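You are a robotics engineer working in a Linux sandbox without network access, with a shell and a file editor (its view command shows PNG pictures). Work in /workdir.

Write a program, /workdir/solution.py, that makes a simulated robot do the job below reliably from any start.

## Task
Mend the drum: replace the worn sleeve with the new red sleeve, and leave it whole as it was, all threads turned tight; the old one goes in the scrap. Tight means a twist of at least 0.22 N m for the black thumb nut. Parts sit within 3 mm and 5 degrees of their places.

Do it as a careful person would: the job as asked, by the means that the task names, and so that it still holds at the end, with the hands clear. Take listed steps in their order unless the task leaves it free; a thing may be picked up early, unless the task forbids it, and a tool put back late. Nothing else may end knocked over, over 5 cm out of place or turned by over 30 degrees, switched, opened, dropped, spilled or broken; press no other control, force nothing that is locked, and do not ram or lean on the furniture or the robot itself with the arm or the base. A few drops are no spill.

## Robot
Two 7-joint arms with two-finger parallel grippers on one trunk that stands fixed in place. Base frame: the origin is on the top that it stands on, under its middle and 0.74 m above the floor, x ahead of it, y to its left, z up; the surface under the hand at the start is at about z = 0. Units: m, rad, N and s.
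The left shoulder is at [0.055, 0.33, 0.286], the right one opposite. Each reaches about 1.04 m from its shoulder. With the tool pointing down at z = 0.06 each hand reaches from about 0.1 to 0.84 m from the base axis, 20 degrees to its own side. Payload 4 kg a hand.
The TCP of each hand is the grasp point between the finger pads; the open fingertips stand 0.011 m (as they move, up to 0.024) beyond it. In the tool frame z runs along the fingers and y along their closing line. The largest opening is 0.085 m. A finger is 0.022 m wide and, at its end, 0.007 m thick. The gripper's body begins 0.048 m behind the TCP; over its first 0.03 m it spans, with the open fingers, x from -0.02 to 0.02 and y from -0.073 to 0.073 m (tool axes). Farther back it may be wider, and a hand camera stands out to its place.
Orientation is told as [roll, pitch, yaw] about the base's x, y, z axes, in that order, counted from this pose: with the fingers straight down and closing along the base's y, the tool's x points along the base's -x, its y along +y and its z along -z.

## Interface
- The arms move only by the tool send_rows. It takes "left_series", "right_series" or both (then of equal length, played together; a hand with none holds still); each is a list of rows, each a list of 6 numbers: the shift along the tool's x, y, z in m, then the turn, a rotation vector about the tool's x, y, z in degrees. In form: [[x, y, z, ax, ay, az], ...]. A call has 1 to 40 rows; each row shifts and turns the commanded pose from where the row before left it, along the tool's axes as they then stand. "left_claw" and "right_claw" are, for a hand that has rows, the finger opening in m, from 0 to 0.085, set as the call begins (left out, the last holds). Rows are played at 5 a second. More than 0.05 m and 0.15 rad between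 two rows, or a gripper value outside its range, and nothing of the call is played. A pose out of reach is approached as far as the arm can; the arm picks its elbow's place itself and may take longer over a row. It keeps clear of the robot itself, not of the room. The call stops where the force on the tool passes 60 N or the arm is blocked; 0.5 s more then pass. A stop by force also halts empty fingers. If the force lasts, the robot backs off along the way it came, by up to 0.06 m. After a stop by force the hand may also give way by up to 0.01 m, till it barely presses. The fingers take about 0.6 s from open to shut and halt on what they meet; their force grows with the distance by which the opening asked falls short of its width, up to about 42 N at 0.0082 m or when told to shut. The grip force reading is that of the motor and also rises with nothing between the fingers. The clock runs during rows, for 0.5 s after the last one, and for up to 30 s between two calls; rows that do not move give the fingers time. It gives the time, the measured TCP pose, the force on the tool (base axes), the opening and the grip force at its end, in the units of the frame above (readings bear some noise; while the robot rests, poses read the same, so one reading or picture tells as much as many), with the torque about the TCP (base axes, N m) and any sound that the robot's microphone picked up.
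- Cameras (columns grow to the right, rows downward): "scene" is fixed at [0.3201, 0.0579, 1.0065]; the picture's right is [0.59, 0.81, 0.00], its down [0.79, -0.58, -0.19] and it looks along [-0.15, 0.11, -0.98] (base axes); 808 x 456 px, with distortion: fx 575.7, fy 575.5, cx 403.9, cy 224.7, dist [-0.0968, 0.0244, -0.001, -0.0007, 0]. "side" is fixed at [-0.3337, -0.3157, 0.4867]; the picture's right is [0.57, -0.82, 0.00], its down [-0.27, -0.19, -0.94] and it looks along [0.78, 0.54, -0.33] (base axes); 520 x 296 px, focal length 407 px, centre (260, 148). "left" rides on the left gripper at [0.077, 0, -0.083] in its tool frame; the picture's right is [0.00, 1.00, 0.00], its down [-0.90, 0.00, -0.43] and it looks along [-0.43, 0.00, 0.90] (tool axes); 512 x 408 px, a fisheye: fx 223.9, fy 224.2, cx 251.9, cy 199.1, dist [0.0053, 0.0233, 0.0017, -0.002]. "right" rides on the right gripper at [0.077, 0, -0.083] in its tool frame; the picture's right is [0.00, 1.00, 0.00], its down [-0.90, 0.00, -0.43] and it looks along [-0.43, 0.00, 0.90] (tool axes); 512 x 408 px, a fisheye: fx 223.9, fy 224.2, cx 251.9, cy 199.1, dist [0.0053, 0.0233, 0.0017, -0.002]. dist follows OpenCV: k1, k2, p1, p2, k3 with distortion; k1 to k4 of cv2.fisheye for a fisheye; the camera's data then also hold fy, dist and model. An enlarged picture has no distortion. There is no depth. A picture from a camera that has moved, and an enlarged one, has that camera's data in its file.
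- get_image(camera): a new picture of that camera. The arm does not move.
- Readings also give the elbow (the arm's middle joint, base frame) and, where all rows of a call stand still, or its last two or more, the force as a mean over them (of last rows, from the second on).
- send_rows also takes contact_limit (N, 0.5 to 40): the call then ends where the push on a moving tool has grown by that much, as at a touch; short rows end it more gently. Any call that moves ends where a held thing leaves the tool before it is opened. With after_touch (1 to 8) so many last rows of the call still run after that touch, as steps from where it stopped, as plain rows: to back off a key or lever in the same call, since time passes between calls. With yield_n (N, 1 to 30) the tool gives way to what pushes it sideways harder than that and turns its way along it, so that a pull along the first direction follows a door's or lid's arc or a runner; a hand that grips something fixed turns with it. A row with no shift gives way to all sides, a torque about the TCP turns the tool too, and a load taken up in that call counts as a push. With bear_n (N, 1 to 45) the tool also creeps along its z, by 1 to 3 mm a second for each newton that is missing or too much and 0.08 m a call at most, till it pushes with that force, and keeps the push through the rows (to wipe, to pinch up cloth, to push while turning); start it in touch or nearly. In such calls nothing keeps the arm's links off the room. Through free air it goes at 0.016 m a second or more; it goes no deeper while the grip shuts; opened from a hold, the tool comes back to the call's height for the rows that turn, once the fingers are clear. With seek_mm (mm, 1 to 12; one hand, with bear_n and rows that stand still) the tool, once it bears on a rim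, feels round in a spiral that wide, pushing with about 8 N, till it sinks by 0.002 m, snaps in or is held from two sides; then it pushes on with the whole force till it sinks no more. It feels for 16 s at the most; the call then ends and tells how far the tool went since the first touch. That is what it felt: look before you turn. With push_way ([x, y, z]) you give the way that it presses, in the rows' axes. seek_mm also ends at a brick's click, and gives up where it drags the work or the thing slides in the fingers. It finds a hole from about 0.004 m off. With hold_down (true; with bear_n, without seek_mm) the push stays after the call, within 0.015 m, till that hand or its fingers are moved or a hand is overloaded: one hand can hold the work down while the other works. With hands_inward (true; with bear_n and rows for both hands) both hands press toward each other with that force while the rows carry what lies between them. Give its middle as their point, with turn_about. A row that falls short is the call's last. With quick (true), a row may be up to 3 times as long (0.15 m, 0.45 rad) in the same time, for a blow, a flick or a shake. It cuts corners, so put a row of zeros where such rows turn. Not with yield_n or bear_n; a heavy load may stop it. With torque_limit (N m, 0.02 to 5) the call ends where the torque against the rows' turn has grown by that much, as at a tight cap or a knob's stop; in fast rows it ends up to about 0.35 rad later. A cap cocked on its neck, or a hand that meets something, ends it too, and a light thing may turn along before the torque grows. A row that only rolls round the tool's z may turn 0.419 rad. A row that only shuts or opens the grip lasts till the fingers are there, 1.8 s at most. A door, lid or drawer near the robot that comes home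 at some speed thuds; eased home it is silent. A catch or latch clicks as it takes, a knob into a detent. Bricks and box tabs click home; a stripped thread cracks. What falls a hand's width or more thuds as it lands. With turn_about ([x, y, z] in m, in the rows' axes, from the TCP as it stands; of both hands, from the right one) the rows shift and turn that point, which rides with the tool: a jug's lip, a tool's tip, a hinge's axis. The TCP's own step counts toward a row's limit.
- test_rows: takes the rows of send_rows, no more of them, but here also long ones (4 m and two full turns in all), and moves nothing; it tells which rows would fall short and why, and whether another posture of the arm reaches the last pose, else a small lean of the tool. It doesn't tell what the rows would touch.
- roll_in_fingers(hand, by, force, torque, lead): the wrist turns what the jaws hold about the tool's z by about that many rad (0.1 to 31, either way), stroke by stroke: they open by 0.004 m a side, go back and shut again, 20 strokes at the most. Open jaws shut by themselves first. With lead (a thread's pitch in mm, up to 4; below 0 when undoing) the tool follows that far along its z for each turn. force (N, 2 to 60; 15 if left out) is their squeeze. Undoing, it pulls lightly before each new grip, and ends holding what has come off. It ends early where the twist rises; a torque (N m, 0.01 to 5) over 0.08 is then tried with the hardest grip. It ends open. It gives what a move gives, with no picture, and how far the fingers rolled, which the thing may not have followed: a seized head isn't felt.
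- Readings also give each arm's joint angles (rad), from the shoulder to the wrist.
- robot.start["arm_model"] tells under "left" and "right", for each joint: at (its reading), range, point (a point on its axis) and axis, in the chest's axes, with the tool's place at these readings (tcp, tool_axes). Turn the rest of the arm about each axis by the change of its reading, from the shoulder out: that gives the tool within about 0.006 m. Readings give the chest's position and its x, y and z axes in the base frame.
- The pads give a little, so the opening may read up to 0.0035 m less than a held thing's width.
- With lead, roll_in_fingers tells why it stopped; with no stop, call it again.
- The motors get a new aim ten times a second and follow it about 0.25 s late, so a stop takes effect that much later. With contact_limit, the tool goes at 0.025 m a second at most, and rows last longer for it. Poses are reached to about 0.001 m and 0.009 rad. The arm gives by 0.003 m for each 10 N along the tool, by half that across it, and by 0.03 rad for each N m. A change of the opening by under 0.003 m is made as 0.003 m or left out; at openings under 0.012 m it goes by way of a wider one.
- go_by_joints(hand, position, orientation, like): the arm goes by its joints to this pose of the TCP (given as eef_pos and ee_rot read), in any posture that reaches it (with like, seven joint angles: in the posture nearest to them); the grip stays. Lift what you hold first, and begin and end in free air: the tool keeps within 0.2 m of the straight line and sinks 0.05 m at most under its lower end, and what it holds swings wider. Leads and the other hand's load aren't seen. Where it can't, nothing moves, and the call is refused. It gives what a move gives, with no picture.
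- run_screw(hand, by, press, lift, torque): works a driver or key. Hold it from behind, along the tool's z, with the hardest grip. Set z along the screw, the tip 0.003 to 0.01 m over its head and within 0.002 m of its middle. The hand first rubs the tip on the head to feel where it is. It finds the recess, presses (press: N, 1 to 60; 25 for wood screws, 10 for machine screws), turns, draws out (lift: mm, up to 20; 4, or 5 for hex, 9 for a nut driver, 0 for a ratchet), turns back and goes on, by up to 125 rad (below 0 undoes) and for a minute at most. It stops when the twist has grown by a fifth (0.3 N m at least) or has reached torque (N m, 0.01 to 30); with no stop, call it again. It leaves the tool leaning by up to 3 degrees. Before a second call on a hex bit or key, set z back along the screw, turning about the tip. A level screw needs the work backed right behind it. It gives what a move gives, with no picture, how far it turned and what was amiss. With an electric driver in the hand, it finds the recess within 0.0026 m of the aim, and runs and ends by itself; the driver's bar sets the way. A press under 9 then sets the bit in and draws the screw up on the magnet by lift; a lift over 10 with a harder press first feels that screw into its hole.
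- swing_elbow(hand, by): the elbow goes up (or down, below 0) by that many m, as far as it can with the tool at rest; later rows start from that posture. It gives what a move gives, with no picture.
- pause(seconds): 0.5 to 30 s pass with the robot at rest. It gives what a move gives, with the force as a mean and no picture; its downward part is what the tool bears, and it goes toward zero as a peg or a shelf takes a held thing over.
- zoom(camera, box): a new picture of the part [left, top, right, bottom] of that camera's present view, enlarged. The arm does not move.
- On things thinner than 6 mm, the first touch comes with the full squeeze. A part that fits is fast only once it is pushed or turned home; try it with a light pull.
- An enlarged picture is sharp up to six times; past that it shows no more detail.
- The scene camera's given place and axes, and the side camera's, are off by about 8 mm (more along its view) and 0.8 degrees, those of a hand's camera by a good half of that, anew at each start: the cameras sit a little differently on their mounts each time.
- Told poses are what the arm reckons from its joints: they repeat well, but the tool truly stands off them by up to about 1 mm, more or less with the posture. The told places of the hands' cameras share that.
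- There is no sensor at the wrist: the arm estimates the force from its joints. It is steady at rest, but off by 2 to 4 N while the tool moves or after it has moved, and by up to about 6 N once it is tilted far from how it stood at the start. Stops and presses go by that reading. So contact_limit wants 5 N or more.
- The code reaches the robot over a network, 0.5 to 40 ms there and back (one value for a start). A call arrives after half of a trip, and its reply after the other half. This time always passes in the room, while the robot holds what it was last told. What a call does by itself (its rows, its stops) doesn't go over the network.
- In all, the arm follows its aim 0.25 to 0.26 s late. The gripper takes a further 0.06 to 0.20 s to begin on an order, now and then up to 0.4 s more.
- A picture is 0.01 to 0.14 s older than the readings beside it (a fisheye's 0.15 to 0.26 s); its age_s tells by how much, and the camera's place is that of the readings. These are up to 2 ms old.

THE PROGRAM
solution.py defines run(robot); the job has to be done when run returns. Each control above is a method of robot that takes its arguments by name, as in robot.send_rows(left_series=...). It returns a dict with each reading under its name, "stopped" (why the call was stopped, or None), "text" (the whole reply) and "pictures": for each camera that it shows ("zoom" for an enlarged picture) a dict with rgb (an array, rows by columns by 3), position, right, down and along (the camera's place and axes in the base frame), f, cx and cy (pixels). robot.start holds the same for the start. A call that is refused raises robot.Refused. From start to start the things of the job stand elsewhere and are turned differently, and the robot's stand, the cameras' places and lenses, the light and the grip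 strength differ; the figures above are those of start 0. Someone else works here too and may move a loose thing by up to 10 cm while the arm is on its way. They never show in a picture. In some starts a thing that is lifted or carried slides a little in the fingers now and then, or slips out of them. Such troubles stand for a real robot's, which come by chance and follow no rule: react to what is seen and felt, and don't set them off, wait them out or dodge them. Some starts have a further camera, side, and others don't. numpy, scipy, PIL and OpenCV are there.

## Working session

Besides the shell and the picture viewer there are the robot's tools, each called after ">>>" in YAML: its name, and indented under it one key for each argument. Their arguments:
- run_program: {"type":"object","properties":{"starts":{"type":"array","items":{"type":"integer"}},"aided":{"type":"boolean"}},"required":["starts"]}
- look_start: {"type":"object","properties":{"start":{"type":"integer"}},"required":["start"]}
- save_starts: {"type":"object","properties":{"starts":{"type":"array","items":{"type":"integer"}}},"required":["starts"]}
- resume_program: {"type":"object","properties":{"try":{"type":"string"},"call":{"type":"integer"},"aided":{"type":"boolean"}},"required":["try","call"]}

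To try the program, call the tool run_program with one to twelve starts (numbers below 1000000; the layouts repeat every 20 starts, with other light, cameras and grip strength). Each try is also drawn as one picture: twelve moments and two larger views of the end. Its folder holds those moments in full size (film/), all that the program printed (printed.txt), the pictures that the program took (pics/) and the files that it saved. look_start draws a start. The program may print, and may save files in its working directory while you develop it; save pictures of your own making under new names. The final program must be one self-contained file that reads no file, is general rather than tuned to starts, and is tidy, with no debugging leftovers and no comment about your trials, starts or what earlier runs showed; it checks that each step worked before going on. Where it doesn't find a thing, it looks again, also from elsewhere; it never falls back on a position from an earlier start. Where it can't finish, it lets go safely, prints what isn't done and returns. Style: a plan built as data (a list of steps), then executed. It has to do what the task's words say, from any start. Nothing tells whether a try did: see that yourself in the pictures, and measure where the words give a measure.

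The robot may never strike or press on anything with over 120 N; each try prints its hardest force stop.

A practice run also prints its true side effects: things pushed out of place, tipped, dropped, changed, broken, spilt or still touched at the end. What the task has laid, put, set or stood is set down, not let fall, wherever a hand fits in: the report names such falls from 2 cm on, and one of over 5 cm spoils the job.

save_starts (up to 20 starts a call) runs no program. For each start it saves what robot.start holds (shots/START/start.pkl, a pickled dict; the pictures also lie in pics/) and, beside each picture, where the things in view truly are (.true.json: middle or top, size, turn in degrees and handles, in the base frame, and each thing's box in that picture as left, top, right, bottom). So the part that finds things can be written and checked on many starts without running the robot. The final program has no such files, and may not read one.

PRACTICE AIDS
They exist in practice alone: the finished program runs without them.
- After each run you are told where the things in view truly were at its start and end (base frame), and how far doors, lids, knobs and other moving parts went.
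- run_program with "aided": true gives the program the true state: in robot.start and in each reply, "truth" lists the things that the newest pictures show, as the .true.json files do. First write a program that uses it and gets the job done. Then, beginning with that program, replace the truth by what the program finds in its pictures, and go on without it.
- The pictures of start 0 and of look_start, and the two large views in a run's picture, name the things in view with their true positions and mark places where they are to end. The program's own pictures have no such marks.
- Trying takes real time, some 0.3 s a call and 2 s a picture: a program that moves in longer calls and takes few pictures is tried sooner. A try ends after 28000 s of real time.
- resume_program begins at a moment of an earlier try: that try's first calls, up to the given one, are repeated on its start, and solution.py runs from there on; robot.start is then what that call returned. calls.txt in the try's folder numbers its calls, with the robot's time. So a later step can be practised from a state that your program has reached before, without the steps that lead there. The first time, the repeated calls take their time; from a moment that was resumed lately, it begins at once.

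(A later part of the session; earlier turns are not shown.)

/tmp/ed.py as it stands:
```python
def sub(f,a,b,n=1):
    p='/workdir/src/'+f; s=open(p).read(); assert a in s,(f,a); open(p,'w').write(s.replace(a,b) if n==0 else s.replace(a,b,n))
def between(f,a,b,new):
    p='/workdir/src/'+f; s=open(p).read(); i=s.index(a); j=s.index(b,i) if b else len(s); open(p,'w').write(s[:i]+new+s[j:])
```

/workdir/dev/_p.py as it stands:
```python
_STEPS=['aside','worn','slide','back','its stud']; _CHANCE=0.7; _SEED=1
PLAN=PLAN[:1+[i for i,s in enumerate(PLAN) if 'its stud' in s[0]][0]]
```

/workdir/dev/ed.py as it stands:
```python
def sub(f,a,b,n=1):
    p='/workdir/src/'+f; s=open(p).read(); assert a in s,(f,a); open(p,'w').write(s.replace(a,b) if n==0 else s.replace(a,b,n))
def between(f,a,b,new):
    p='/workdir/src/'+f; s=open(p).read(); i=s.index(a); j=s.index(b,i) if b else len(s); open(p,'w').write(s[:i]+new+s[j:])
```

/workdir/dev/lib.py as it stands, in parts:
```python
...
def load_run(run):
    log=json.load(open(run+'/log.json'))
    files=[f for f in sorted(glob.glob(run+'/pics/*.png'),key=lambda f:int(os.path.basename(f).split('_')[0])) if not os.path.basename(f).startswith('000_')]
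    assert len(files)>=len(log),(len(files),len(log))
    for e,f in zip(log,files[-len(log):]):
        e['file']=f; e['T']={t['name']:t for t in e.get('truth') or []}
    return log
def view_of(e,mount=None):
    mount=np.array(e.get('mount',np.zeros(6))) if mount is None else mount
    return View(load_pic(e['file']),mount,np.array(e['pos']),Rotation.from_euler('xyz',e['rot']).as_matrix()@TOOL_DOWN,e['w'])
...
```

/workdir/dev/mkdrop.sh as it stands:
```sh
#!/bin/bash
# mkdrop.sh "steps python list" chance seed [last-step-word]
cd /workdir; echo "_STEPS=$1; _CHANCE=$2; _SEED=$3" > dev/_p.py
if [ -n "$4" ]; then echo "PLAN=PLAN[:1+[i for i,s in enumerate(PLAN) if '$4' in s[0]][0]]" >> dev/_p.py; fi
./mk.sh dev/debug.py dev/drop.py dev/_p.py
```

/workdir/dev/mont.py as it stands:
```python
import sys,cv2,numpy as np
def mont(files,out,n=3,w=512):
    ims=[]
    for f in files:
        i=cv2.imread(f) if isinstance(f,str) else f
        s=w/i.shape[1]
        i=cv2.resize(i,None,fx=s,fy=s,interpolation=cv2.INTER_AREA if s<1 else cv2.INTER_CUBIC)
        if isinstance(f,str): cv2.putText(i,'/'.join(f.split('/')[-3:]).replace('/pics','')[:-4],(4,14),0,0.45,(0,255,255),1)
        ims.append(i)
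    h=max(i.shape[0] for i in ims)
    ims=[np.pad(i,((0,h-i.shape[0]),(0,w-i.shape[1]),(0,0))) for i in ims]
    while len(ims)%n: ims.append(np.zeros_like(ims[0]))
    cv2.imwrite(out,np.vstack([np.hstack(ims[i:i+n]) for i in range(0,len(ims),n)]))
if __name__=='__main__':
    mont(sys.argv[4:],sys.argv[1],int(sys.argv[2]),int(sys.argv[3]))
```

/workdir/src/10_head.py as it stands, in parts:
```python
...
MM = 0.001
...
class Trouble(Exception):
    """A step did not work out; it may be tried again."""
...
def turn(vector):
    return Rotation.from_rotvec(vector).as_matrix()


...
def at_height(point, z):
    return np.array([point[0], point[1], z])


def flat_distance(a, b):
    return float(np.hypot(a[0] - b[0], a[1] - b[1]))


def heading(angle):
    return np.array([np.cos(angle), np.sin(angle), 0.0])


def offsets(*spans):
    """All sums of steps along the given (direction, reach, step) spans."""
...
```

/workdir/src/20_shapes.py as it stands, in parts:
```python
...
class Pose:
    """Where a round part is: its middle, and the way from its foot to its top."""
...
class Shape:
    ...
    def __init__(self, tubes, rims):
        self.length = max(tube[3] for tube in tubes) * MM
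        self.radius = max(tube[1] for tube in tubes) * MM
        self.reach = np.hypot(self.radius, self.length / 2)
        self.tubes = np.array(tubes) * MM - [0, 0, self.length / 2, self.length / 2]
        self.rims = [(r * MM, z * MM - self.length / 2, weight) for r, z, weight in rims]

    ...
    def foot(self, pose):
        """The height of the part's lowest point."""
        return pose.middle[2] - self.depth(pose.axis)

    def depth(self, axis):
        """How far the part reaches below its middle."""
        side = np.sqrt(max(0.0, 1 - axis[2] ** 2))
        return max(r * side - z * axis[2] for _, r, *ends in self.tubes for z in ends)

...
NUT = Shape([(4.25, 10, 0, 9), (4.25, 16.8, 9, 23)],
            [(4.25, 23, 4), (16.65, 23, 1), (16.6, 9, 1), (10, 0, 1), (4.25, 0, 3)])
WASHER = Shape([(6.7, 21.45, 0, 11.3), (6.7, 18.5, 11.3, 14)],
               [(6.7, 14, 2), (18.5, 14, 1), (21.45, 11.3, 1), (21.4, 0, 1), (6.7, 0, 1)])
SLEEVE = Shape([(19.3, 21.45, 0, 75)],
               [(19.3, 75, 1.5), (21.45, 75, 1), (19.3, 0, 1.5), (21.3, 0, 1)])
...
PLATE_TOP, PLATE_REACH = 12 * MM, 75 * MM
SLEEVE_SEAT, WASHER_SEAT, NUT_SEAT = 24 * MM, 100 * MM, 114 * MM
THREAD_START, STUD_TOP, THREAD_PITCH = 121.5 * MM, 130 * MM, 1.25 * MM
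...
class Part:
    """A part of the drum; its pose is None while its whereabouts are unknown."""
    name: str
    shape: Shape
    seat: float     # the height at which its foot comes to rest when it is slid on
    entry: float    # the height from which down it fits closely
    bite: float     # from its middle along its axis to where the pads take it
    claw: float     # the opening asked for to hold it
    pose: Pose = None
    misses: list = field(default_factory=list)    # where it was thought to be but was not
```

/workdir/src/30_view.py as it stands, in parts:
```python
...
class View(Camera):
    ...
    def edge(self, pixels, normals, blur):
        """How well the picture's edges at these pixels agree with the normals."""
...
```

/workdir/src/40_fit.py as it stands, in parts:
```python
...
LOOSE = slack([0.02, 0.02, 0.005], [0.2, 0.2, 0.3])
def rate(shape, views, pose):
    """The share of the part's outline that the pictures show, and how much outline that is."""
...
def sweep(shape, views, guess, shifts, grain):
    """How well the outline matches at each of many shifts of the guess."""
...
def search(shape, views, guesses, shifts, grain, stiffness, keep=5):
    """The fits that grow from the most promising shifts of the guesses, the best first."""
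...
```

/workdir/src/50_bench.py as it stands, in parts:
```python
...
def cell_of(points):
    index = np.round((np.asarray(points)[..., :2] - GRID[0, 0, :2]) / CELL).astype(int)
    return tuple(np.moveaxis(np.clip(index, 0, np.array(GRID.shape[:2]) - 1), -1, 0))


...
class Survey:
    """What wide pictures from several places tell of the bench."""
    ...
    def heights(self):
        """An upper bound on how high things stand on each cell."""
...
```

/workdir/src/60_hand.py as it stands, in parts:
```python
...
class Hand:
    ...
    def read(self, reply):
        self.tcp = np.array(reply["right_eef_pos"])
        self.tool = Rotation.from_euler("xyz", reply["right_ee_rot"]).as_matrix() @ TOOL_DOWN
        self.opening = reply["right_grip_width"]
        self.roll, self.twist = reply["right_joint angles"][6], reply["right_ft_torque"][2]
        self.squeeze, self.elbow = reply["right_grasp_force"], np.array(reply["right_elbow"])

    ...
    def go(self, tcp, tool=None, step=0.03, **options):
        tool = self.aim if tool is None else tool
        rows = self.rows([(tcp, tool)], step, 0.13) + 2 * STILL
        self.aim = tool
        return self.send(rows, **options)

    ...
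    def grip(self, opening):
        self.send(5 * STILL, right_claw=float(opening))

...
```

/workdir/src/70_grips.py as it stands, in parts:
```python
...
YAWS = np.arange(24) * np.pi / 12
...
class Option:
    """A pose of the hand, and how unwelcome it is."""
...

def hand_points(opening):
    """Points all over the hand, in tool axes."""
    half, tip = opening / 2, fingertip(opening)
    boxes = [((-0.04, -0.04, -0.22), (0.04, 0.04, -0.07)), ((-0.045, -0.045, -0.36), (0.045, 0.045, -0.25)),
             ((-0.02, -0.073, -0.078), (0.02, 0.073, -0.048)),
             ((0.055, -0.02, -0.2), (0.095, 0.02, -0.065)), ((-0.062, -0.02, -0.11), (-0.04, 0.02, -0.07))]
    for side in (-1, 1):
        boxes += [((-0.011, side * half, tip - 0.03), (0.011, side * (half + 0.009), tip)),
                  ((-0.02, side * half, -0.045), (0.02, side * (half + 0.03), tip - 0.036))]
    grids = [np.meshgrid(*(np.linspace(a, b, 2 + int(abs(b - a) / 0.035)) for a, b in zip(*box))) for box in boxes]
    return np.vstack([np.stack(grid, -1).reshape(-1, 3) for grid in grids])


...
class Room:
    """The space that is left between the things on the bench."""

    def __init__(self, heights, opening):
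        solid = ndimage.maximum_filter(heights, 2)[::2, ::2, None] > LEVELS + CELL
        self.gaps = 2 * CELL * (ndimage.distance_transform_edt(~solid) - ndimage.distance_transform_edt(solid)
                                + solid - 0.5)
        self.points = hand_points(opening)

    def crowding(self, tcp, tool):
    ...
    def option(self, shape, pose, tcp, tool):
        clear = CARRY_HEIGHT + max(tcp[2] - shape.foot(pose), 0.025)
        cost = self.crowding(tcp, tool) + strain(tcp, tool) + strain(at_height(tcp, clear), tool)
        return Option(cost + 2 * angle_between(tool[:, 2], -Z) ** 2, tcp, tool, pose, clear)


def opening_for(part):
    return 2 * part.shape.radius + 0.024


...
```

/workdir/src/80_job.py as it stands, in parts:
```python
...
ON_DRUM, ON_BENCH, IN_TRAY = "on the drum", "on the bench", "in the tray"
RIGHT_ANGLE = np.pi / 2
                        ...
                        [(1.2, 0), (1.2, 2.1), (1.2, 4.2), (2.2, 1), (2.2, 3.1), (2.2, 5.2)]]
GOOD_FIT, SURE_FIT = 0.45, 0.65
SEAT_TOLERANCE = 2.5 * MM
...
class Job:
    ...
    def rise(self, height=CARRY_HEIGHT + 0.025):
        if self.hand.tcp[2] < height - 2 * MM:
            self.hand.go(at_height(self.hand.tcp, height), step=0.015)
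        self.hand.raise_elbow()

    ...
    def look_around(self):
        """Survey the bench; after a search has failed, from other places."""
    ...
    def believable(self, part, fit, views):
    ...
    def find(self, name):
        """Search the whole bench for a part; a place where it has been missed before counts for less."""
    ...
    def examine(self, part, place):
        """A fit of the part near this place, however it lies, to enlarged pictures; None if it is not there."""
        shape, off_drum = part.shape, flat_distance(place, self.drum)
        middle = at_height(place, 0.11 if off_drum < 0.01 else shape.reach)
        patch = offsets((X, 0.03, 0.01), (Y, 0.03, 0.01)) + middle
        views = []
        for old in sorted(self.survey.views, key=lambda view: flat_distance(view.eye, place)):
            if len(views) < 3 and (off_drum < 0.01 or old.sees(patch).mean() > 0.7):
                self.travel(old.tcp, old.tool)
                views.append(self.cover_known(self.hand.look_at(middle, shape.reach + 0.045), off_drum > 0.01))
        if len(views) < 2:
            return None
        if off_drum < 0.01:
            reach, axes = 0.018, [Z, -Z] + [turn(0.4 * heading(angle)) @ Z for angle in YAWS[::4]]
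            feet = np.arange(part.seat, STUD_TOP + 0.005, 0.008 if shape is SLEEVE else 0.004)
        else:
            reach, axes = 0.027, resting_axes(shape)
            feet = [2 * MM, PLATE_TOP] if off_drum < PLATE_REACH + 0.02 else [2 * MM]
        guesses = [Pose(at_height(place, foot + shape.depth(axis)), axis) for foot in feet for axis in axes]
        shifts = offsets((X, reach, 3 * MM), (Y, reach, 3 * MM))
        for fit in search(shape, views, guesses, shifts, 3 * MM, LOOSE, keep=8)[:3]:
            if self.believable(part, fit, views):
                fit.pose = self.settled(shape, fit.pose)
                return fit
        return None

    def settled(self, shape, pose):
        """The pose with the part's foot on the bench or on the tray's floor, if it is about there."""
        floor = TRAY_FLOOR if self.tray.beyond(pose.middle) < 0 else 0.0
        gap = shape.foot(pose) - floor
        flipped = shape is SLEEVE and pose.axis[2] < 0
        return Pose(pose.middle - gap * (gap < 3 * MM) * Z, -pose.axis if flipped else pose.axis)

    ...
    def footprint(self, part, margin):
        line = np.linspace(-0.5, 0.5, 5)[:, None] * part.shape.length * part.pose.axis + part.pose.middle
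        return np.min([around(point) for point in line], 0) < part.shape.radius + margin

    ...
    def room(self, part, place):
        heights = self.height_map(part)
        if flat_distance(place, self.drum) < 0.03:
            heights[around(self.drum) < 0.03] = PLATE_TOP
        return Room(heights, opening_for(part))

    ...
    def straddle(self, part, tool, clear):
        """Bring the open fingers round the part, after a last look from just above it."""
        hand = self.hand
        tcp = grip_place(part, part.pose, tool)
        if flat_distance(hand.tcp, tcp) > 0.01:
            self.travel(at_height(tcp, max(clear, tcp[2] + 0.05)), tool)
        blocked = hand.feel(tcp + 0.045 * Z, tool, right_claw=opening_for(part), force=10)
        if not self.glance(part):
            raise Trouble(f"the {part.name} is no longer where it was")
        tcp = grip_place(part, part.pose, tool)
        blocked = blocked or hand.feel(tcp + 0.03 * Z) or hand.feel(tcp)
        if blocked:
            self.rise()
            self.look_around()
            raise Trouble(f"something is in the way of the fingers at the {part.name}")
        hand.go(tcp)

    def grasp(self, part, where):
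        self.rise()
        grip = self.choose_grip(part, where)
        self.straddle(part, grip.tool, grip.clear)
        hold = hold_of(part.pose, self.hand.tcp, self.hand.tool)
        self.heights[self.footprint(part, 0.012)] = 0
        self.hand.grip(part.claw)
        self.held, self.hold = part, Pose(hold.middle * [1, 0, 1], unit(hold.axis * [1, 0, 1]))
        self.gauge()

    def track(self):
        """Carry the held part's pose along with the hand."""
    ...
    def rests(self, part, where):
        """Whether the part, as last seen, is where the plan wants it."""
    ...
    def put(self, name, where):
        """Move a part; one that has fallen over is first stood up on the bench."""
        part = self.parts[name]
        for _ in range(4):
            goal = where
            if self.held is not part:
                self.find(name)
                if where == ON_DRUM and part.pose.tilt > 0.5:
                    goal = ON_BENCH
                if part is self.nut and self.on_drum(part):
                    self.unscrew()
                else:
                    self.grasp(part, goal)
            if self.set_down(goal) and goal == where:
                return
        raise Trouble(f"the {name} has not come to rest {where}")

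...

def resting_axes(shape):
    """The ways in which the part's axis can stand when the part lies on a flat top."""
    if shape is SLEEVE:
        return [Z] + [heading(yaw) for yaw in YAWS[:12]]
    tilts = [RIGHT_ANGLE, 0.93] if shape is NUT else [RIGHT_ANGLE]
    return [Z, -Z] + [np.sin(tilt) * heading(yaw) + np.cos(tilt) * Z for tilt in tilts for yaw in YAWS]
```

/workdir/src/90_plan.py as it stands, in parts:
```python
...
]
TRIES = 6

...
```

```bash
cd /workdir && cat > dev/t_novel.py <<'E'
import sys,re; sys.path.insert(0,'/workdir/dev')
from lib import *
from multiprocessing import Pool
SH={'nut':NUT,'washer':WASHER,'worn sleeve':SLEEVE}
NM={'nut':'black thumb nut','washer':'clamp washer','worn sleeve':'worn sleeve'}
def one(run):
    out=[]
    try: log=load_run(run)
    except Exception as e: return out
    txt=open(run+'/log.txt').read()
    m=re.search(r'drum \[(.*?)\]',txt)
    if not m or len(log)<20 or log[13]['tag']!='wide_view': return out
    drum=np.array(m[1].split(),float)*MM
    ref=None
    for m in re.finditer(r' examine (.*) pic (\d+) q (\S+) world \[(.*?)\] tilt (\S+) true \[(.*?)\] (\S+)',txt):
        if m[1] not in SH: continue
        e=log[int(m[2])-1]; pose=Pose(np.array(e['middle']),np.array(e['axis'])); true=np.array(m[6].split(),float)*MM
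        k=int(m[2])-1
        while log[k]['tag']!='wide_view': k-=1
        if ref is None: ref=Survey([view_of(x) for x in log[13:19]])
        now=[view_of(x) for x in log[k-5:k+1]]
        a,b=rate(SH[m[1]],now,pose).quality,rate(SH[m[1]],ref.views,pose).quality
        bare=ndimage.uniform_filter(ref.bare.astype(float),5)[cell_of(pose.middle)]
        d=np.linalg.norm(true-pose.middle)*1e3
        out.append('%s %-12s %-12s pic %3s q %s d %4.0f now %.2f ref %.2f nov %5.2f bare %.2f offdrum %3.0f foot %3.0f tilt %s/%s'%('ok ' if d<12 else 'BAD',os.path.basename(run),m[1],m[2],m[3],d,a,b,a-b,bare,flat_distance(drum,pose.middle)*1e3,SH[m[1]].foot(pose)*1e3,m[5],m[7]))
    return out
if __name__=='__main__':
    runs=sorted(sum([glob.glob(f'/workdir/runs/{p}*') for p in sys.argv[1:]],[]))
    with Pool(8) as p: r=sum(p.map(one,runs),[])
    print('\n'.join(sorted(r,key=lambda s:(s[:3],float(s.split('nov')[1].split()[0])))))
E
nproc; python dev/t_novel.py 018 019 020 022 | awk '{print}' | cut -c1-140
```

```text
2
BAD 022_start37  nut          pic  43 q 0.47 d  571 now 0.59 ref 0.64 nov -0.05 bare 0.00 offdrum 517 foot   0 tilt 47.8/151
BAD 022_start15  nut          pic 232 q 0.52 d  485 now 0.52 ref 0.54 nov -0.03 bare 0.00 offdrum 264 foot  10 tilt 61.9/0
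BAD 022_start37  nut          pic  41 q 0.46 d  146 now 0.39 ref 0.42 nov -0.02 bare 0.00 offdrum   4 foot 132 tilt 28.1/151
BAD 022_start37  nut          pic  54 q 0.51 d  467 now 0.41 ref 0.42 nov -0.02 bare 0.00 offdrum 397 foot   0 tilt 50.2/151
BAD 022_start15  nut          pic 199 q 0.50 d  507 now 0.60 ref 0.61 nov -0.01 bare 0.00 offdrum 277 foot   0 tilt 90.4/0
BAD 022_start15  nut          pic 276 q 0.58 d  488 now 0.54 ref 0.54 nov -0.01 bare 0.00 offdrum 296 foot   0 tilt 90.2/0
BAD 022_start37  nut          pic  52 q 0.49 d  425 now 0.76 ref 0.77 nov -0.01 bare 0.00 offdrum 373 foot   0 tilt 91.9/151
BAD 020_start15  nut          pic 155 q 0.48 d  407 now 0.55 ref 0.55 nov -0.00 bare 0.12 offdrum 191 foot  -6 tilt 94.8/180
BAD 022_start15  nut          pic 176 q 0.48 d  507 now 0.61 ref 0.61 nov -0.00 bare 0.00 offdrum 277 foot   0 tilt 91.6/0
BAD 022_start15  nut          pic 190 q 0.52 d  388 now 0.59 ref 0.59 nov -0.00 bare 0.04 offdrum 196 foot   9 tilt 90.3/0
BAD 022_start15  nut          pic 224 q 0.49 d  507 now 0.61 ref 0.61 nov -0.00 bare 0.00 offdrum 276 foot   0 tilt 90.4/0
BAD 022_start15  nut          pic 227 q 0.49 d  250 now 0.56 ref 0.56 nov  0.00 bare 0.00 offdrum 494 foot   5 tilt 85.0/0
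BAD 022_start15  nut          pic 230 q 0.55 d  346 now 0.85 ref 0.85 nov  0.00 bare 0.00 offdrum 460 foot   4 tilt 36.5/0
BAD 022_start37  nut          pic  38 q 0.60 d  444 now 0.85 ref 0.84 nov  0.00 bare 0.00 offdrum 385 foot   3 tilt 44.5/151
BAD 022_start15  nut          pic 135 q 0.53 d  388 now 0.62 ref 0.61 nov  0.01 bare -0.00 offdrum 194 foot   0 tilt 92.0/0
BAD 022_start15  nut          pic 138 q 0.46 d  492 now 0.58 ref 0.58 nov  0.01 bare 0.00 offdrum 259 foot   0 tilt 92.9/0
BAD 022_start15  nut          pic 151 q 0.49 d  506 now 0.63 ref 0.61 nov  0.01 bare 0.00 offdrum 275 foot   0 tilt 91.1/0
BAD 022_start15  nut          pic 218 q 0.53 d  386 now 0.63 ref 0.61 nov  0.01 bare -0.00 offdrum 192 foot   0 tilt 92.6/0
BAD 022_start34  worn sleeve  pic  65 q 0.57 d  102 now 0.50 ref 0.49 nov  0.01 bare 0.00 offdrum  34 foot   4 tilt 87.8/27
BAD 022_start15  nut          pic 164 q 0.49 d  400 now 0.61 ref 0.59 nov  0.02 bare -0.00 offdrum 211 foot   0 tilt 89.9/0
BAD 022_start15  nut          pic 270 q 0.49 d  490 now 0.61 ref 0.58 nov  0.03 bare -0.00 offdrum 260 foot   4 tilt 95.1/0
BAD 022_start15  nut          pic 261 q 0.49 d  395 now 0.62 ref 0.58 nov  0.04 bare -0.00 offdrum 203 foot   4 tilt 90.8/0
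BAD 022_start15  nut          pic 267 q 0.50 d  485 now 0.54 ref 0.51 nov  0.04 bare -0.00 offdrum 253 foot   4 tilt 94.7/0
BAD 022_start15  nut          pic 204 q 0.45 d  153 now 0.53 ref 0.45 nov  0.08 bare -0.00 offdrum 239 foot   0 tilt 100.2/0
BAD 022_start15  nut          pic 279 q 0.45 d  458 now 0.63 ref 0.54 nov  0.09 bare -0.00 offdrum 222 foot   4 tilt 84.9/0
BAD 020_start15  nut          pic 193 q 0.47 d  460 now 0.65 ref 0.54 nov  0.10 bare -0.00 offdrum 239 foot   1 tilt 56.5/180
BAD 022_start18  washer       pic  82 q 0.60 d  988 now 0.71 ref 0.57 nov  0.14 bare -0.00 offdrum   2 foot  91 tilt 14.2/180
BAD 022_start18  washer       pic 146 q 0.50 d 1004 now 0.52 ref 0.28 nov  0.24 bare -0.00 offdrum  20 foot 118 tilt 20.2/180
BAD 020_start15  nut          pic 206 q 0.46 d  442 now 0.51 ref 0.26 nov  0.25 bare -0.00 offdrum 212 foot   2 tilt 53.4/180
BAD 022_start18  washer       pic 115 q 0.51 d 1004 now 0.52 ref 0.27 nov  0.25 bare -0.00 offdrum  20 foot 119 tilt 19.9/180
BAD 020_start15  nut          pic 168 q 0.45 d  431 now 0.52 ref 0.24 nov  0.28 bare 0.00 offdrum 199 foot   4 tilt 88.2/180
BAD 020_start15  nut          pic 219 q 0.46 d  431 now 0.53 ref 0.24 nov  0.29 bare 0.00 offdrum 199 foot   5 tilt 88.0/180
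BAD 022_start18  washer       pic 127 q 0.58 d  791 now 0.66 ref 0.37 nov  0.29 bare 0.68 offdrum 288 foot   0 tilt 91.6/180
BAD 022_start18  washer       pic 158 q 0.56 d  795 now 0.66 ref 0.31 nov  0.35 bare 0.80 offdrum 274 foot   0 tilt 91.6/180
BAD 022_start18  washer       pic  94 q 0.54 d  796 now 0.64 ref 0.26 nov  0.38 bare 0.76 offdrum 273 foot   0 tilt 87.5/180
BAD 020_start31  nut          pic 161 q 0.53 d  240 now 0.58 ref 0.18 nov  0.40 bare -0.00 offdrum 188 foot   2 tilt 91.4/90
BAD 020_start31  nut          pic 171 q 0.52 d  239 now 0.58 ref 0.18 nov  0.40 bare -0.00 offdrum 188 foot   3 tilt 91.1/90
BAD 020_start31  nut          pic 181 q 0.52 d  240 now 0.57 ref 0.18 nov  0.40 bare -0.00 offdrum 188 foot   4 tilt 91.2/90
BAD 022_start18  washer       pic 118 q 0.51 d  829 now 0.54 ref 0.12 nov  0.42 bare 1.00 offdrum 191 foot   4 tilt 90.7/180
BAD 022_start18  washer       pic 130 q 0.51 d  829 now 0.54 ref 0.12 nov  0.42 bare 1.00 offdrum 191 foot   4 tilt 90.0/180
BAD 022_start18  washer       pic  85 q 0.54 d  831 now 0.55 ref 0.11 nov  0.44 bare 1.00 offdrum 190 foot   4 tilt 93.6/180
BAD 022_start18  washer       pic 161 q 0.52 d  829 now 0.56 ref 0.12 nov  0.44 bare 1.00 offdrum 191 foot   4 tilt 90.4/180
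BAD 022_start18  washer       pic 149 q 0.56 d  830 now 0.59 ref 0.12 nov  0.47 bare 1.00 offdrum 190 foot   4 tilt 93.6/180
BAD 022_start18  washer       pic  88 q 0.53 d  808 now 0.63 ref 0.15 nov  0.48 bare 1.00 offdrum 236 foot   0 tilt 92.0/180
BAD 022_start18  washer       pic 121 q 0.52 d  808 now 0.64 ref 0.15 nov  0.48 bare 1.00 offdrum 237 foot   0 tilt 92.4/180
BAD 022_start18  washer       pic 152 q 0.53 d  808 now 0.63 ref 0.15 nov  0.48 bare 1.00 offdrum 236 foot   0 tilt 91.6/180
BAD 022_start18  washer       pic  97 q 0.55 d  813 now 0.65 ref 0.11 nov  0.54 bare 1.00 offdrum 269 foot   4 tilt 87.5/180
BAD 022_start18  washer       pic 109 q 0.55 d  830 now 0.65 ref 0.11 nov  0.54 bare 1.00 offdrum 220 foot   4 tilt 88.5/180
BAD 022_start18  washer       pic 140 q 0.56 d  830 now 0.65 ref 0.11 nov  0.54 bare 1.00 offdrum 221 foot   4 tilt 89.0/180
BAD 022_start18  washer       pic 143 q 0.57 d  830 now 0.64 ref 0.11 nov  0.54 bare 1.00 offdrum 221 foot   4 tilt 88.1/180
BAD 022_start18  washer       pic  79 q 0.57 d  830 now 0.66 ref 0.11 nov  0.55 bare 1.00 offdrum 221 foot   4 tilt 89.1/180
BAD 022_start18  washer       pic 112 q 0.58 d  830 now 0.66 ref 0.11 nov  0.55 bare 1.00 offdrum 221 foot   4 tilt 87.2/180
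BAD 022_start18  washer       pic  76 q 0.56 d  830 now 0.67 ref 0.11 nov  0.56 bare 1.00 offdrum 221 foot   4 tilt 88.0/180
BAD 022_start15  nut          pic 258 q 0.47 d  297 now 0.70 ref 0.07 nov  0.62 bare 1.00 offdrum 157 foot   0 tilt 38.2/0
ok  018_start1   washer       pic  44 q 0.71 d    2 now 0.69 ref 0.59 nov  0.10 bare 0.00 offdrum   1 foot  99 tilt 0.3/0
ok  020_start31  worn sleeve  pic  72 q 0.64 d    5 now 0.72 ref 0.33 nov  0.39 bare 0.00 offdrum  21 foot  85 tilt 24.6/27
ok  020_start31  nut          pic 191 q 0.70 d    1 now 0.67 ref 0.21 nov  0.47 bare -0.00 offdrum 141 foot   0 tilt 89.6/90
ok  022_start31  worn sleeve  pic  50 q 0.81 d    1 now 0.78 ref 0.25 nov  0.52 bare 0.88 offdrum  71 foot   0 tilt 88.6/90
ok  022_start34  worn sleeve  pic  68 q 0.81 d    1 now 0.84 ref 0.32 nov  0.52 bare 0.00 offdrum  18 foot  84 tilt 27.0/27
ok  018_start1   worn sleeve  pic 105 q 0.83 d    3 now 0.83 ref 0.30 nov  0.53 bare 0.00 offdrum 194 foot   2 tilt 0.2/0
ok  022_start37  nut          pic  36 q 0.56 d    5 now 0.77 ref 0.23 nov  0.54 bare 0.40 offdrum  67 foot   0 tilt 47.7/151
ok  019_start10  worn sleeve  pic  79 q 0.86 d    2 now 0.89 ref 0.34 nov  0.55 bare -0.00 offdrum 171 foot   4 tilt 0.1/0
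ok  019_start12  worn sleeve  pic  80 q 0.81 d    1 now 0.86 ref 0.31 nov  0.56 bare -0.00 offdrum 154 foot   4 tilt 0.3/0
ok  020_start19  washer       pic  65 q 0.52 d    4 now 0.70 ref 0.13 nov  0.57 bare 1.00 offdrum 113 foot  -1 tilt 6.8/0
ok  022_start18  nut          pic  36 q 0.67 d    1 now 0.69 ref 0.13 nov  0.57 bare 1.00 offdrum 294 foot   0 tilt 179.5/180
ok  018_start13  worn sleeve  pic  91 q 0.83 d    2 now 0.86 ref 0.28 nov  0.58 bare 0.00 offdrum 203 foot   5 tilt 0.6/0
ok  019_start5   worn sleeve  pic  80 q 0.79 d    2 now 0.85 ref 0.27 nov  0.58 bare -0.00 offdrum 182 foot   5 tilt 0.3/0
ok  019_start8   worn sleeve  pic  78 q 0.80 d    2 now 0.84 ref 0.26 nov  0.58 bare -0.00 offdrum 184 foot   4 tilt 0.2/0
ok  018_start13  washer       pic  66 q 0.63 d    3 now 0.73 ref 0.14 nov  0.59 bare 1.00 offdrum 178 foot   1 tilt 0.6/0
ok  019_start6   worn sleeve  pic  78 q 0.82 d    2 now 0.88 ref 0.29 nov  0.59 bare 0.00 offdrum 155 foot   4 tilt 0.4/0
ok  022_start18  washer       pic  56 q 0.78 d    1 now 0.85 ref 0.27 nov  0.59 bare 1.00 offdrum  86 foot   0 tilt 179.3/180
ok  018_start11  worn sleeve  pic  78 q 0.83 d    1 now 0.85 ref 0.25 nov  0.60 bare 0.00 offdrum 175 foot   3 tilt 0.0/0
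ok  018_start14  washer       pic  66 q 0.74 d    1 now 0.75 ref 0.16 nov  0.60 bare 1.00 offdrum 261 foot  -1 tilt 0.4/0
ok  019_start0   worn sleeve  pic  82 q 0.85 d    2 now 0.87 ref 0.27 nov  0.60 bare 0.00 offdrum 188 foot   6 tilt 0.5/0
ok  019_start9   worn sleeve  pic 110 q 0.83 d    2 now 0.89 ref 0.29 nov  0.60 bare 0.00 offdrum 195 foot   3 tilt 0.1/0
ok  020_start16  worn sleeve  pic  53 q 0.53 d    4 now 0.73 ref 0.13 nov  0.60 bare 1.00 offdrum 118 foot  -2 tilt 89.9/90
ok  018_start14  worn sleeve  pic  92 q 0.85 d    2 now 0.86 ref 0.24 nov  0.61 bare 0.00 offdrum 170 foot   4 tilt 0.1/0
ok  019_start7   worn sleeve  pic  91 q 0.82 d    2 now 0.89 ref 0.28 nov  0.61 bare 0.00 offdrum 150 foot   4 tilt 0.4/0
ok  019_start7   washer       pic  66 q 0.63 d    1 now 0.80 ref 0.18 nov  0.62 bare 1.00 offdrum  89 foot  -1 tilt 0.5/0
ok  020_start18  nut          pic  36 q 0.72 d    2 now 0.75 ref 0.14 nov  0.62 bare 1.00 offdrum 234 foot  -2 tilt 179.6/180
ok  022_start34  nut          pic  34 q 0.79 d    0 now 0.76 ref 0.13 nov  0.63 bare 1.00 offdrum 256 foot   0 tilt 89.8/90
ok  022_start34  nut          pic 143 q 0.75 d    0 now 0.78 ref 0.15 nov  0.63 bare 1.00 offdrum 232 foot   0 tilt 89.5/90
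ok  018_start4   worn sleeve  pic  79 q 0.83 d    2 now 0.89 ref 0.25 nov  0.64 bare -0.00 offdrum 189 foot   5 tilt 0.1/0
ok  020_start31  washer       pic  47 q 0.73 d    2 now 0.76 ref 0.13 nov  0.64 bare 1.00 offdrum 133 foot  -1 tilt 0.7/0
ok  018_start3   worn sleeve  pic  88 q 0.83 d    1 now 0.90 ref 0.25 nov  0.65 bare -0.00 offdrum 207 foot   4 tilt 0.1/0
ok  019_start17  worn sleeve  pic  78 q 0.88 d    2 now 0.90 ref 0.25 nov  0.65 bare 0.00 offdrum 210 foot   3 tilt 0.2/0
ok  020_start19  nut          pic  83 q 0.75 d    2 now 0.79 ref 0.13 nov  0.66 bare 1.00 offdrum 308 foot  -1 tilt 179.5/180
ok  020_start16  nut          pic 105 q 0.79 d    1 now 0.79 ref 0.11 nov  0.67 bare 1.00 offdrum 134 foot  -1 tilt 53.5/53
ok  018_start1   washer       pic  80 q 0.75 d    2 now 0.81 ref 0.13 nov  0.68 bare 1.00 offdrum  78 foot  -1 tilt 0.3/0
ok  019_start2   worn sleeve  pic  88 q 0.86 d    1 now 0.89 ref 0.21 nov  0.68 bare -0.00 offdrum 172 foot   5 tilt 0.1/0
ok  022_start33  washer       pic  56 q 0.80 d    2 now 0.86 ref 0.16 nov  0.69 bare 0.88 offdrum  68 foot   0 tilt 0.2/0
ok  020_start33  nut          pic  36 q 0.78 d    3 now 0.82 ref 0.12 nov  0.70 bare 1.00 offdrum 131 foot  -2 tilt 180.0/180
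ok  022_start34  nut          pic 101 q 0.73 d    0 now 0.81 ref 0.11 nov  0.70 bare 1.00 offdrum 182 foot   0 tilt 88.3/90
ok  019_start9   nut          pic  36 q 0.78 d    2 now 0.84 ref 0.13 nov  0.71 bare 1.00 offdrum 165 foot  -1 tilt 179.5/180
ok  020_start15  nut          pic  36 q 0.78 d    2 now 0.84 ref 0.12 nov  0.71 bare 1.00 offdrum 124 foot   0 tilt 179.8/180
ok  020_start31  washer       pic 128 q 0.81 d    1 now 0.87 ref 0.16 nov  0.71 bare 1.00 offdrum  88 foot   1 tilt 0.2/0
ok  022_start15  nut          pic  36 q 0.78 d    1 now 0.83 ref 0.12 nov  0.72 bare 1.00 offdrum 124 foot   0 tilt 179.7/180
ok  020_start31  washer       pic 142 q 0.81 d    2 now 0.87 ref 0.15 nov  0.73 bare 1.00 offdrum  89 foot   1 tilt 0.4/0
ok  020_start15  washer       pic 121 q 0.78 d    1 now 0.82 ref 0.08 nov  0.74 bare 1.00 offdrum 114 foot  -0 tilt 0.4/0
ok  022_start15  washer       pic 117 q 0.75 d    1 now 0.82 ref 0.08 nov  0.74 bare 1.00 offdrum 137 foot   0 tilt 3.2/0
ok  022_start33  nut          pic  36 q 0.81 d    2 now 0.84 ref 0.10 nov  0.74 bare 1.00 offdrum  99 foot   0 tilt 179.9/180
```

```bash
cd /workdir && python - <<'E'
import re,glob,numpy as np,collections
D=collections.defaultdict(list)
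for f in glob.glob('runs/0[12][0-9]_*/log.txt'):
    L=open(f).read().split('\n')
    for a,b in zip(L,L[1:]):
        m=re.search(r' w (\S+) g (\d+) .*_claw',a); n=re.search(r' gauge (.*) pic',b)
        if m and n: D[n[1]].append(float(m[1]))
for k,v in D.items(): v=np.sort(v); print(k,len(v),v[:4],v[-5:])
E
cp -r src dev/src_022; python - <<'E'
exec(open('/workdir/dev/ed.py').read())
sub('20_shapes.py','''    misses: list = field(default_factory=list)    # where it was thought to be but was not
''','''    misses: list = field(default_factory=list)       # where it was thought to be but was not
    bad_grips: list = field(default_factory=list)    # poses of the hand at which something was in the way
''')
sub('70_grips.py','''def hand_points(opening):
    """Points all over the hand, in tool axes."""
''','''def hand_points(opening):
    """Points all over the hand, in tool axes; they lie closest where the fingertips sweep."""
''')
sub('70_grips.py','''    return np.vstack([np.stack(grid, -1).reshape(-1, 3) for grid in grids])
''','''    grids.append(np.meshgrid([-0.011, 0, 0.011], np.outer([-1, 1], half + np.array([-0.004, 0.004])), tip))
    return np.vstack([np.stack(grid, -1).reshape(-1, 3) for grid in grids])
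''')
sub('70_grips.py','''    def __init__(self, heights, opening):''','''    def __init__(self, heights, opening, bad_grips):''')
sub('70_grips.py','''        self.points = hand_points(opening)
''','''        self.points, self.bad_grips = hand_points(opening), bad_grips
''')
sub('70_grips.py','''        return Option(cost + 2''','''        cost += sum(20 * (tool[:, 1] @ axes[:, 1]) ** 12 + 10 * (tool[:, 2] @ axes[:, 2]) ** 20
                    for place, axes in self.bad_grips if flat_distance(place, tcp) < 0.025)
        return Option(cost + 2''')
sub('70_grips.py','2 * part.shape.radius + 0.024','2 * part.shape.radius + 0.015')
sub('80_job.py','Room(heights, opening_for(part))','Room(heights, opening_for(part), part.bad_grips)')
sub('80_job.py','''        if blocked:
            self.rise()
            self.look_around()
            raise Trouble(f"something is in the way of the fingers at the {part.name}")
        hand.go(tcp)
''','''        if blocked:
            self.back_out(part)
        hand.go(tcp)

    def back_out(self, part):
        """Give up a grip that has met something, and see what has changed."""
        part.bad_grips.append((self.hand.tcp, self.hand.tool))
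        self.hand.grip(opening_for(part))
        self.look_around()
        raise Trouble(f"something is in the way of the fingers at the {part.name}")
''')
sub('80_job.py','''        self.heights[self.footprint(part, 0.012)] = 0
        self.hand.grip(part.claw)
''','''        self.hand.grip(part.claw)
        if self.hand.opening > 2 * part.shape.radius + 1.2 * MM:
            self.back_out(part)
        self.heights[self.footprint(part, 0.012)] = 0
''')
sub('80_job.py','''                self.find(name)
                if where == ON_DRUM and part.pose.tilt > 0.5:''','''                self.find(name)
                if where == IN_TRAY and self.rests(part, where) and len(part.bad_grips) > 1:
                    return
                if where == ON_DRUM and part.pose.tilt > 0.5:''')
sub('80_job.py','''            if self.believable(part, fit, views):
                fit.pose''','''            if self.believable(part, fit, views) and (fit.quality > SURE_FIT or self.is_new(shape, fit.pose)):
                fit.pose''')
sub('80_job.py','''    def settled(self''','''    def is_new(self, shape, pose):
        """Whether this outline shows now but did not in the first survey, and so is not of some other thing."""
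        now, before = (rate(shape, survey.views, pose).quality for survey in (self.survey, self.reference))
        return now - before > 0.35

    def settled(self''')
sub('80_job.py','GOOD_FIT, SURE_FIT = 0.45, 0.65','GOOD_FIT, SURE_FIT = 0.45, 0.63')
between('80_job.py','def resting_axes',None,'''def resting_axes(shape):
    """The ways in which the part's axis can stand when the part lies on a flat top or leans on a low edge."""
    if shape is SLEEVE:
        return [Z] + [heading(yaw) for yaw in YAWS[:12]]
    rings = [(RIGHT_ANGLE, YAWS), (0.45, YAWS[::2]), (np.pi - 0.45, YAWS[::2])] + [(0.93, YAWS)] * (shape is NUT)
    return [Z, -Z] + [np.sin(tilt) * heading(yaw) + np.cos(tilt) * Z for tilt, yaws in rings for yaw in yaws]
''')
sub('90_plan.py','TRIES = 6','TRIES = 9')
E
grep -n "reference" src/*.py
```

```text
washer 72 [39.5 40.3 41.4 41.4] [42.9 42.9 42.9 42.9 44.8]
worn sleeve 34 [41.6 41.6 41.8 42. ] [42.5 42.5 42.5 42.5 43.2]
red sleeve 42 [41.4 41.6 41.6 41.6] [42.4 42.4 42.4 42.5 42.5]
nut 50 [32.7 32.8 32.8 32.8] [34.  34.  34.1 34.1 41.6]
src/80_job.py:37:        self.survey = self.reference = self.heights = self.tray = self.drum = None
src/80_job.py:92:        if self.reference is None and self.drum is not None:
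src/80_job.py:93:            self.reference = self.survey
src/80_job.py:170:        places = self.survey.red_places() if part is self.red else self.survey.changed_places(self.reference)
src/80_job.py:211:        now, before = (rate(shape, survey.views, pose).quality for survey in (self.survey, self.reference))
```

```bash
cd /workdir && diff -r dev/src_022 src | head -120
```

```text
diff -r dev/src_022/20_shapes.py src/20_shapes.py
107c107,108
<     misses: list = field(default_factory=list)    # where it was thought to be but was not
---
>     misses: list = field(default_factory=list)       # where it was thought to be but was not
>     bad_grips: list = field(default_factory=list)    # poses of the hand at which something was in the way
diff -r dev/src_022/70_grips.py src/70_grips.py
21c21
<     """Points all over the hand, in tool axes."""
---
>     """Points all over the hand, in tool axes; they lie closest where the fingertips sweep."""
29a30
>     grids.append(np.meshgrid([-0.011, 0, 0.011], np.outer([-1, 1], half + np.array([-0.004, 0.004])), tip))
41c42
<     def __init__(self, heights, opening):
---
>     def __init__(self, heights, opening, bad_grips):
45c46
<         self.points = hand_points(opening)
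---
>         self.points, self.bad_grips = hand_points(opening), bad_grips
56a58,59
>         cost += sum(20 * (tool[:, 1] @ axes[:, 1]) ** 12 + 10 * (tool[:, 2] @ axes[:, 2]) ** 20
>                     for place, axes in self.bad_grips if flat_distance(place, tcp) < 0.025)
61c64
<     return 2 * part.shape.radius + 0.024
---
>     return 2 * part.shape.radius + 0.015
diff -r dev/src_022/80_job.py src/80_job.py
19c19
< GOOD_FIT, SURE_FIT = 0.45, 0.65
---
> GOOD_FIT, SURE_FIT = 0.45, 0.63
204c204
<             if self.believable(part, fit, views):
---
>             if self.believable(part, fit, views) and (fit.quality > SURE_FIT or self.is_new(shape, fit.pose)):
208a209,213
>     def is_new(self, shape, pose):
>         """Whether this outline shows now but did not in the first survey, and so is not of some other thing."""
>         now, before = (rate(shape, survey.views, pose).quality for survey in (self.survey, self.reference))
>         return now - before > 0.35
> 
240c245
<         return Room(heights, opening_for(part))
---
>         return Room(heights, opening_for(part), part.bad_grips)
292,294c297
<             self.rise()
<             self.look_around()
<             raise Trouble(f"something is in the way of the fingers at the {part.name}")
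---
>             self.back_out(part)
296a300,306
>     def back_out(self, part):
>         """Give up a grip that has met something, and see what has changed."""
>         part.bad_grips.append((self.hand.tcp, self.hand.tool))
>         self.hand.grip(opening_for(part))
>         self.look_around()
>         raise Trouble(f"something is in the way of the fingers at the {part.name}")
> 
302d311
<         self.heights[self.footprint(part, 0.012)] = 0
303a313,315
>         if self.hand.opening > 2 * part.shape.radius + 1.2 * MM:
>             self.back_out(part)
>         self.heights[self.footprint(part, 0.012)] = 0
474a487,488
>                 if where == IN_TRAY and self.rests(part, where) and len(part.bad_grips) > 1:
>                     return
600c614
<     """The ways in which the part's axis can stand when the part lies on a flat top."""
---
>     """The ways in which the part's axis can stand when the part lies on a flat top or leans on a low edge."""
603,604c617,618
<     tilts = [RIGHT_ANGLE, 0.93] if shape is NUT else [RIGHT_ANGLE]
<     return [Z, -Z] + [np.sin(tilt) * heading(yaw) + np.cos(tilt) * Z for tilt in tilts for yaw in YAWS]
---
>     rings = [(RIGHT_ANGLE, YAWS), (0.45, YAWS[::2]), (np.pi - 0.45, YAWS[::2])] + [(0.93, YAWS)] * (shape is NUT)
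>     return [Z, -Z] + [np.sin(tilt) * heading(yaw) + np.cos(tilt) * Z for tilt, yaws in rings for yaw in yaws]
diff -r dev/src_022/90_plan.py src/90_plan.py
21c21
< TRIES = 6
---
> TRIES = 9
```

```bash
cd /workdir && python - <<'E'
exec(open('/workdir/dev/ed.py').read())
between('80_job.py','''        if off_drum < 0.01:
            reach, axes''','''    def settled(self''','''        if off_drum < 0.01:
            reach, axes = 0.018, [Z, -Z] + [turn(0.4 * heading(angle)) @ Z for angle in YAWS[::4]]
            feet = np.arange(min(part.seat, NUT_SEAT), STUD_TOP + 0.005, 0.008 if shape is SLEEVE else 0.004)
        else:
            reach, axes = 0.027, resting_axes(shape)
            feet = [2 * MM, PLATE_TOP] if off_drum < PLATE_REACH + 0.02 else [2 * MM]
        guesses = [Pose(at_height(place, foot + shape.depth(axis)), axis) for foot in feet for axis in axes]
        shifts = offsets((X, reach, 3 * MM), (Y, reach, 3 * MM))
        for fit in search(shape, views, guesses, shifts, 3 * MM, LOOSE, keep=8)[:3]:
            certain = fit.quality > SURE_FIT or part is self.red or self.is_new(shape, fit.pose)
            if self.believable(part, fit, views) and certain and shape.foot(fit.pose) > feet[0] - 7 * MM:
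                fit.pose = self.settled(shape, fit.pose)
                return fit
        return None

    def is_new(self, shape, pose):
        """Whether this outline shows now but did not in the first survey, and so is not of some other thing."""
        now, before = (rate(shape, survey.views, pose).quality for survey in (self.survey, self.reference))
        return now - before > 0.35

''')
E
dev/mkdrop.sh "['aside','worn','slide','back','its stud']" 0.55 3 "its stud"
```

```text
1586 solution.py
```

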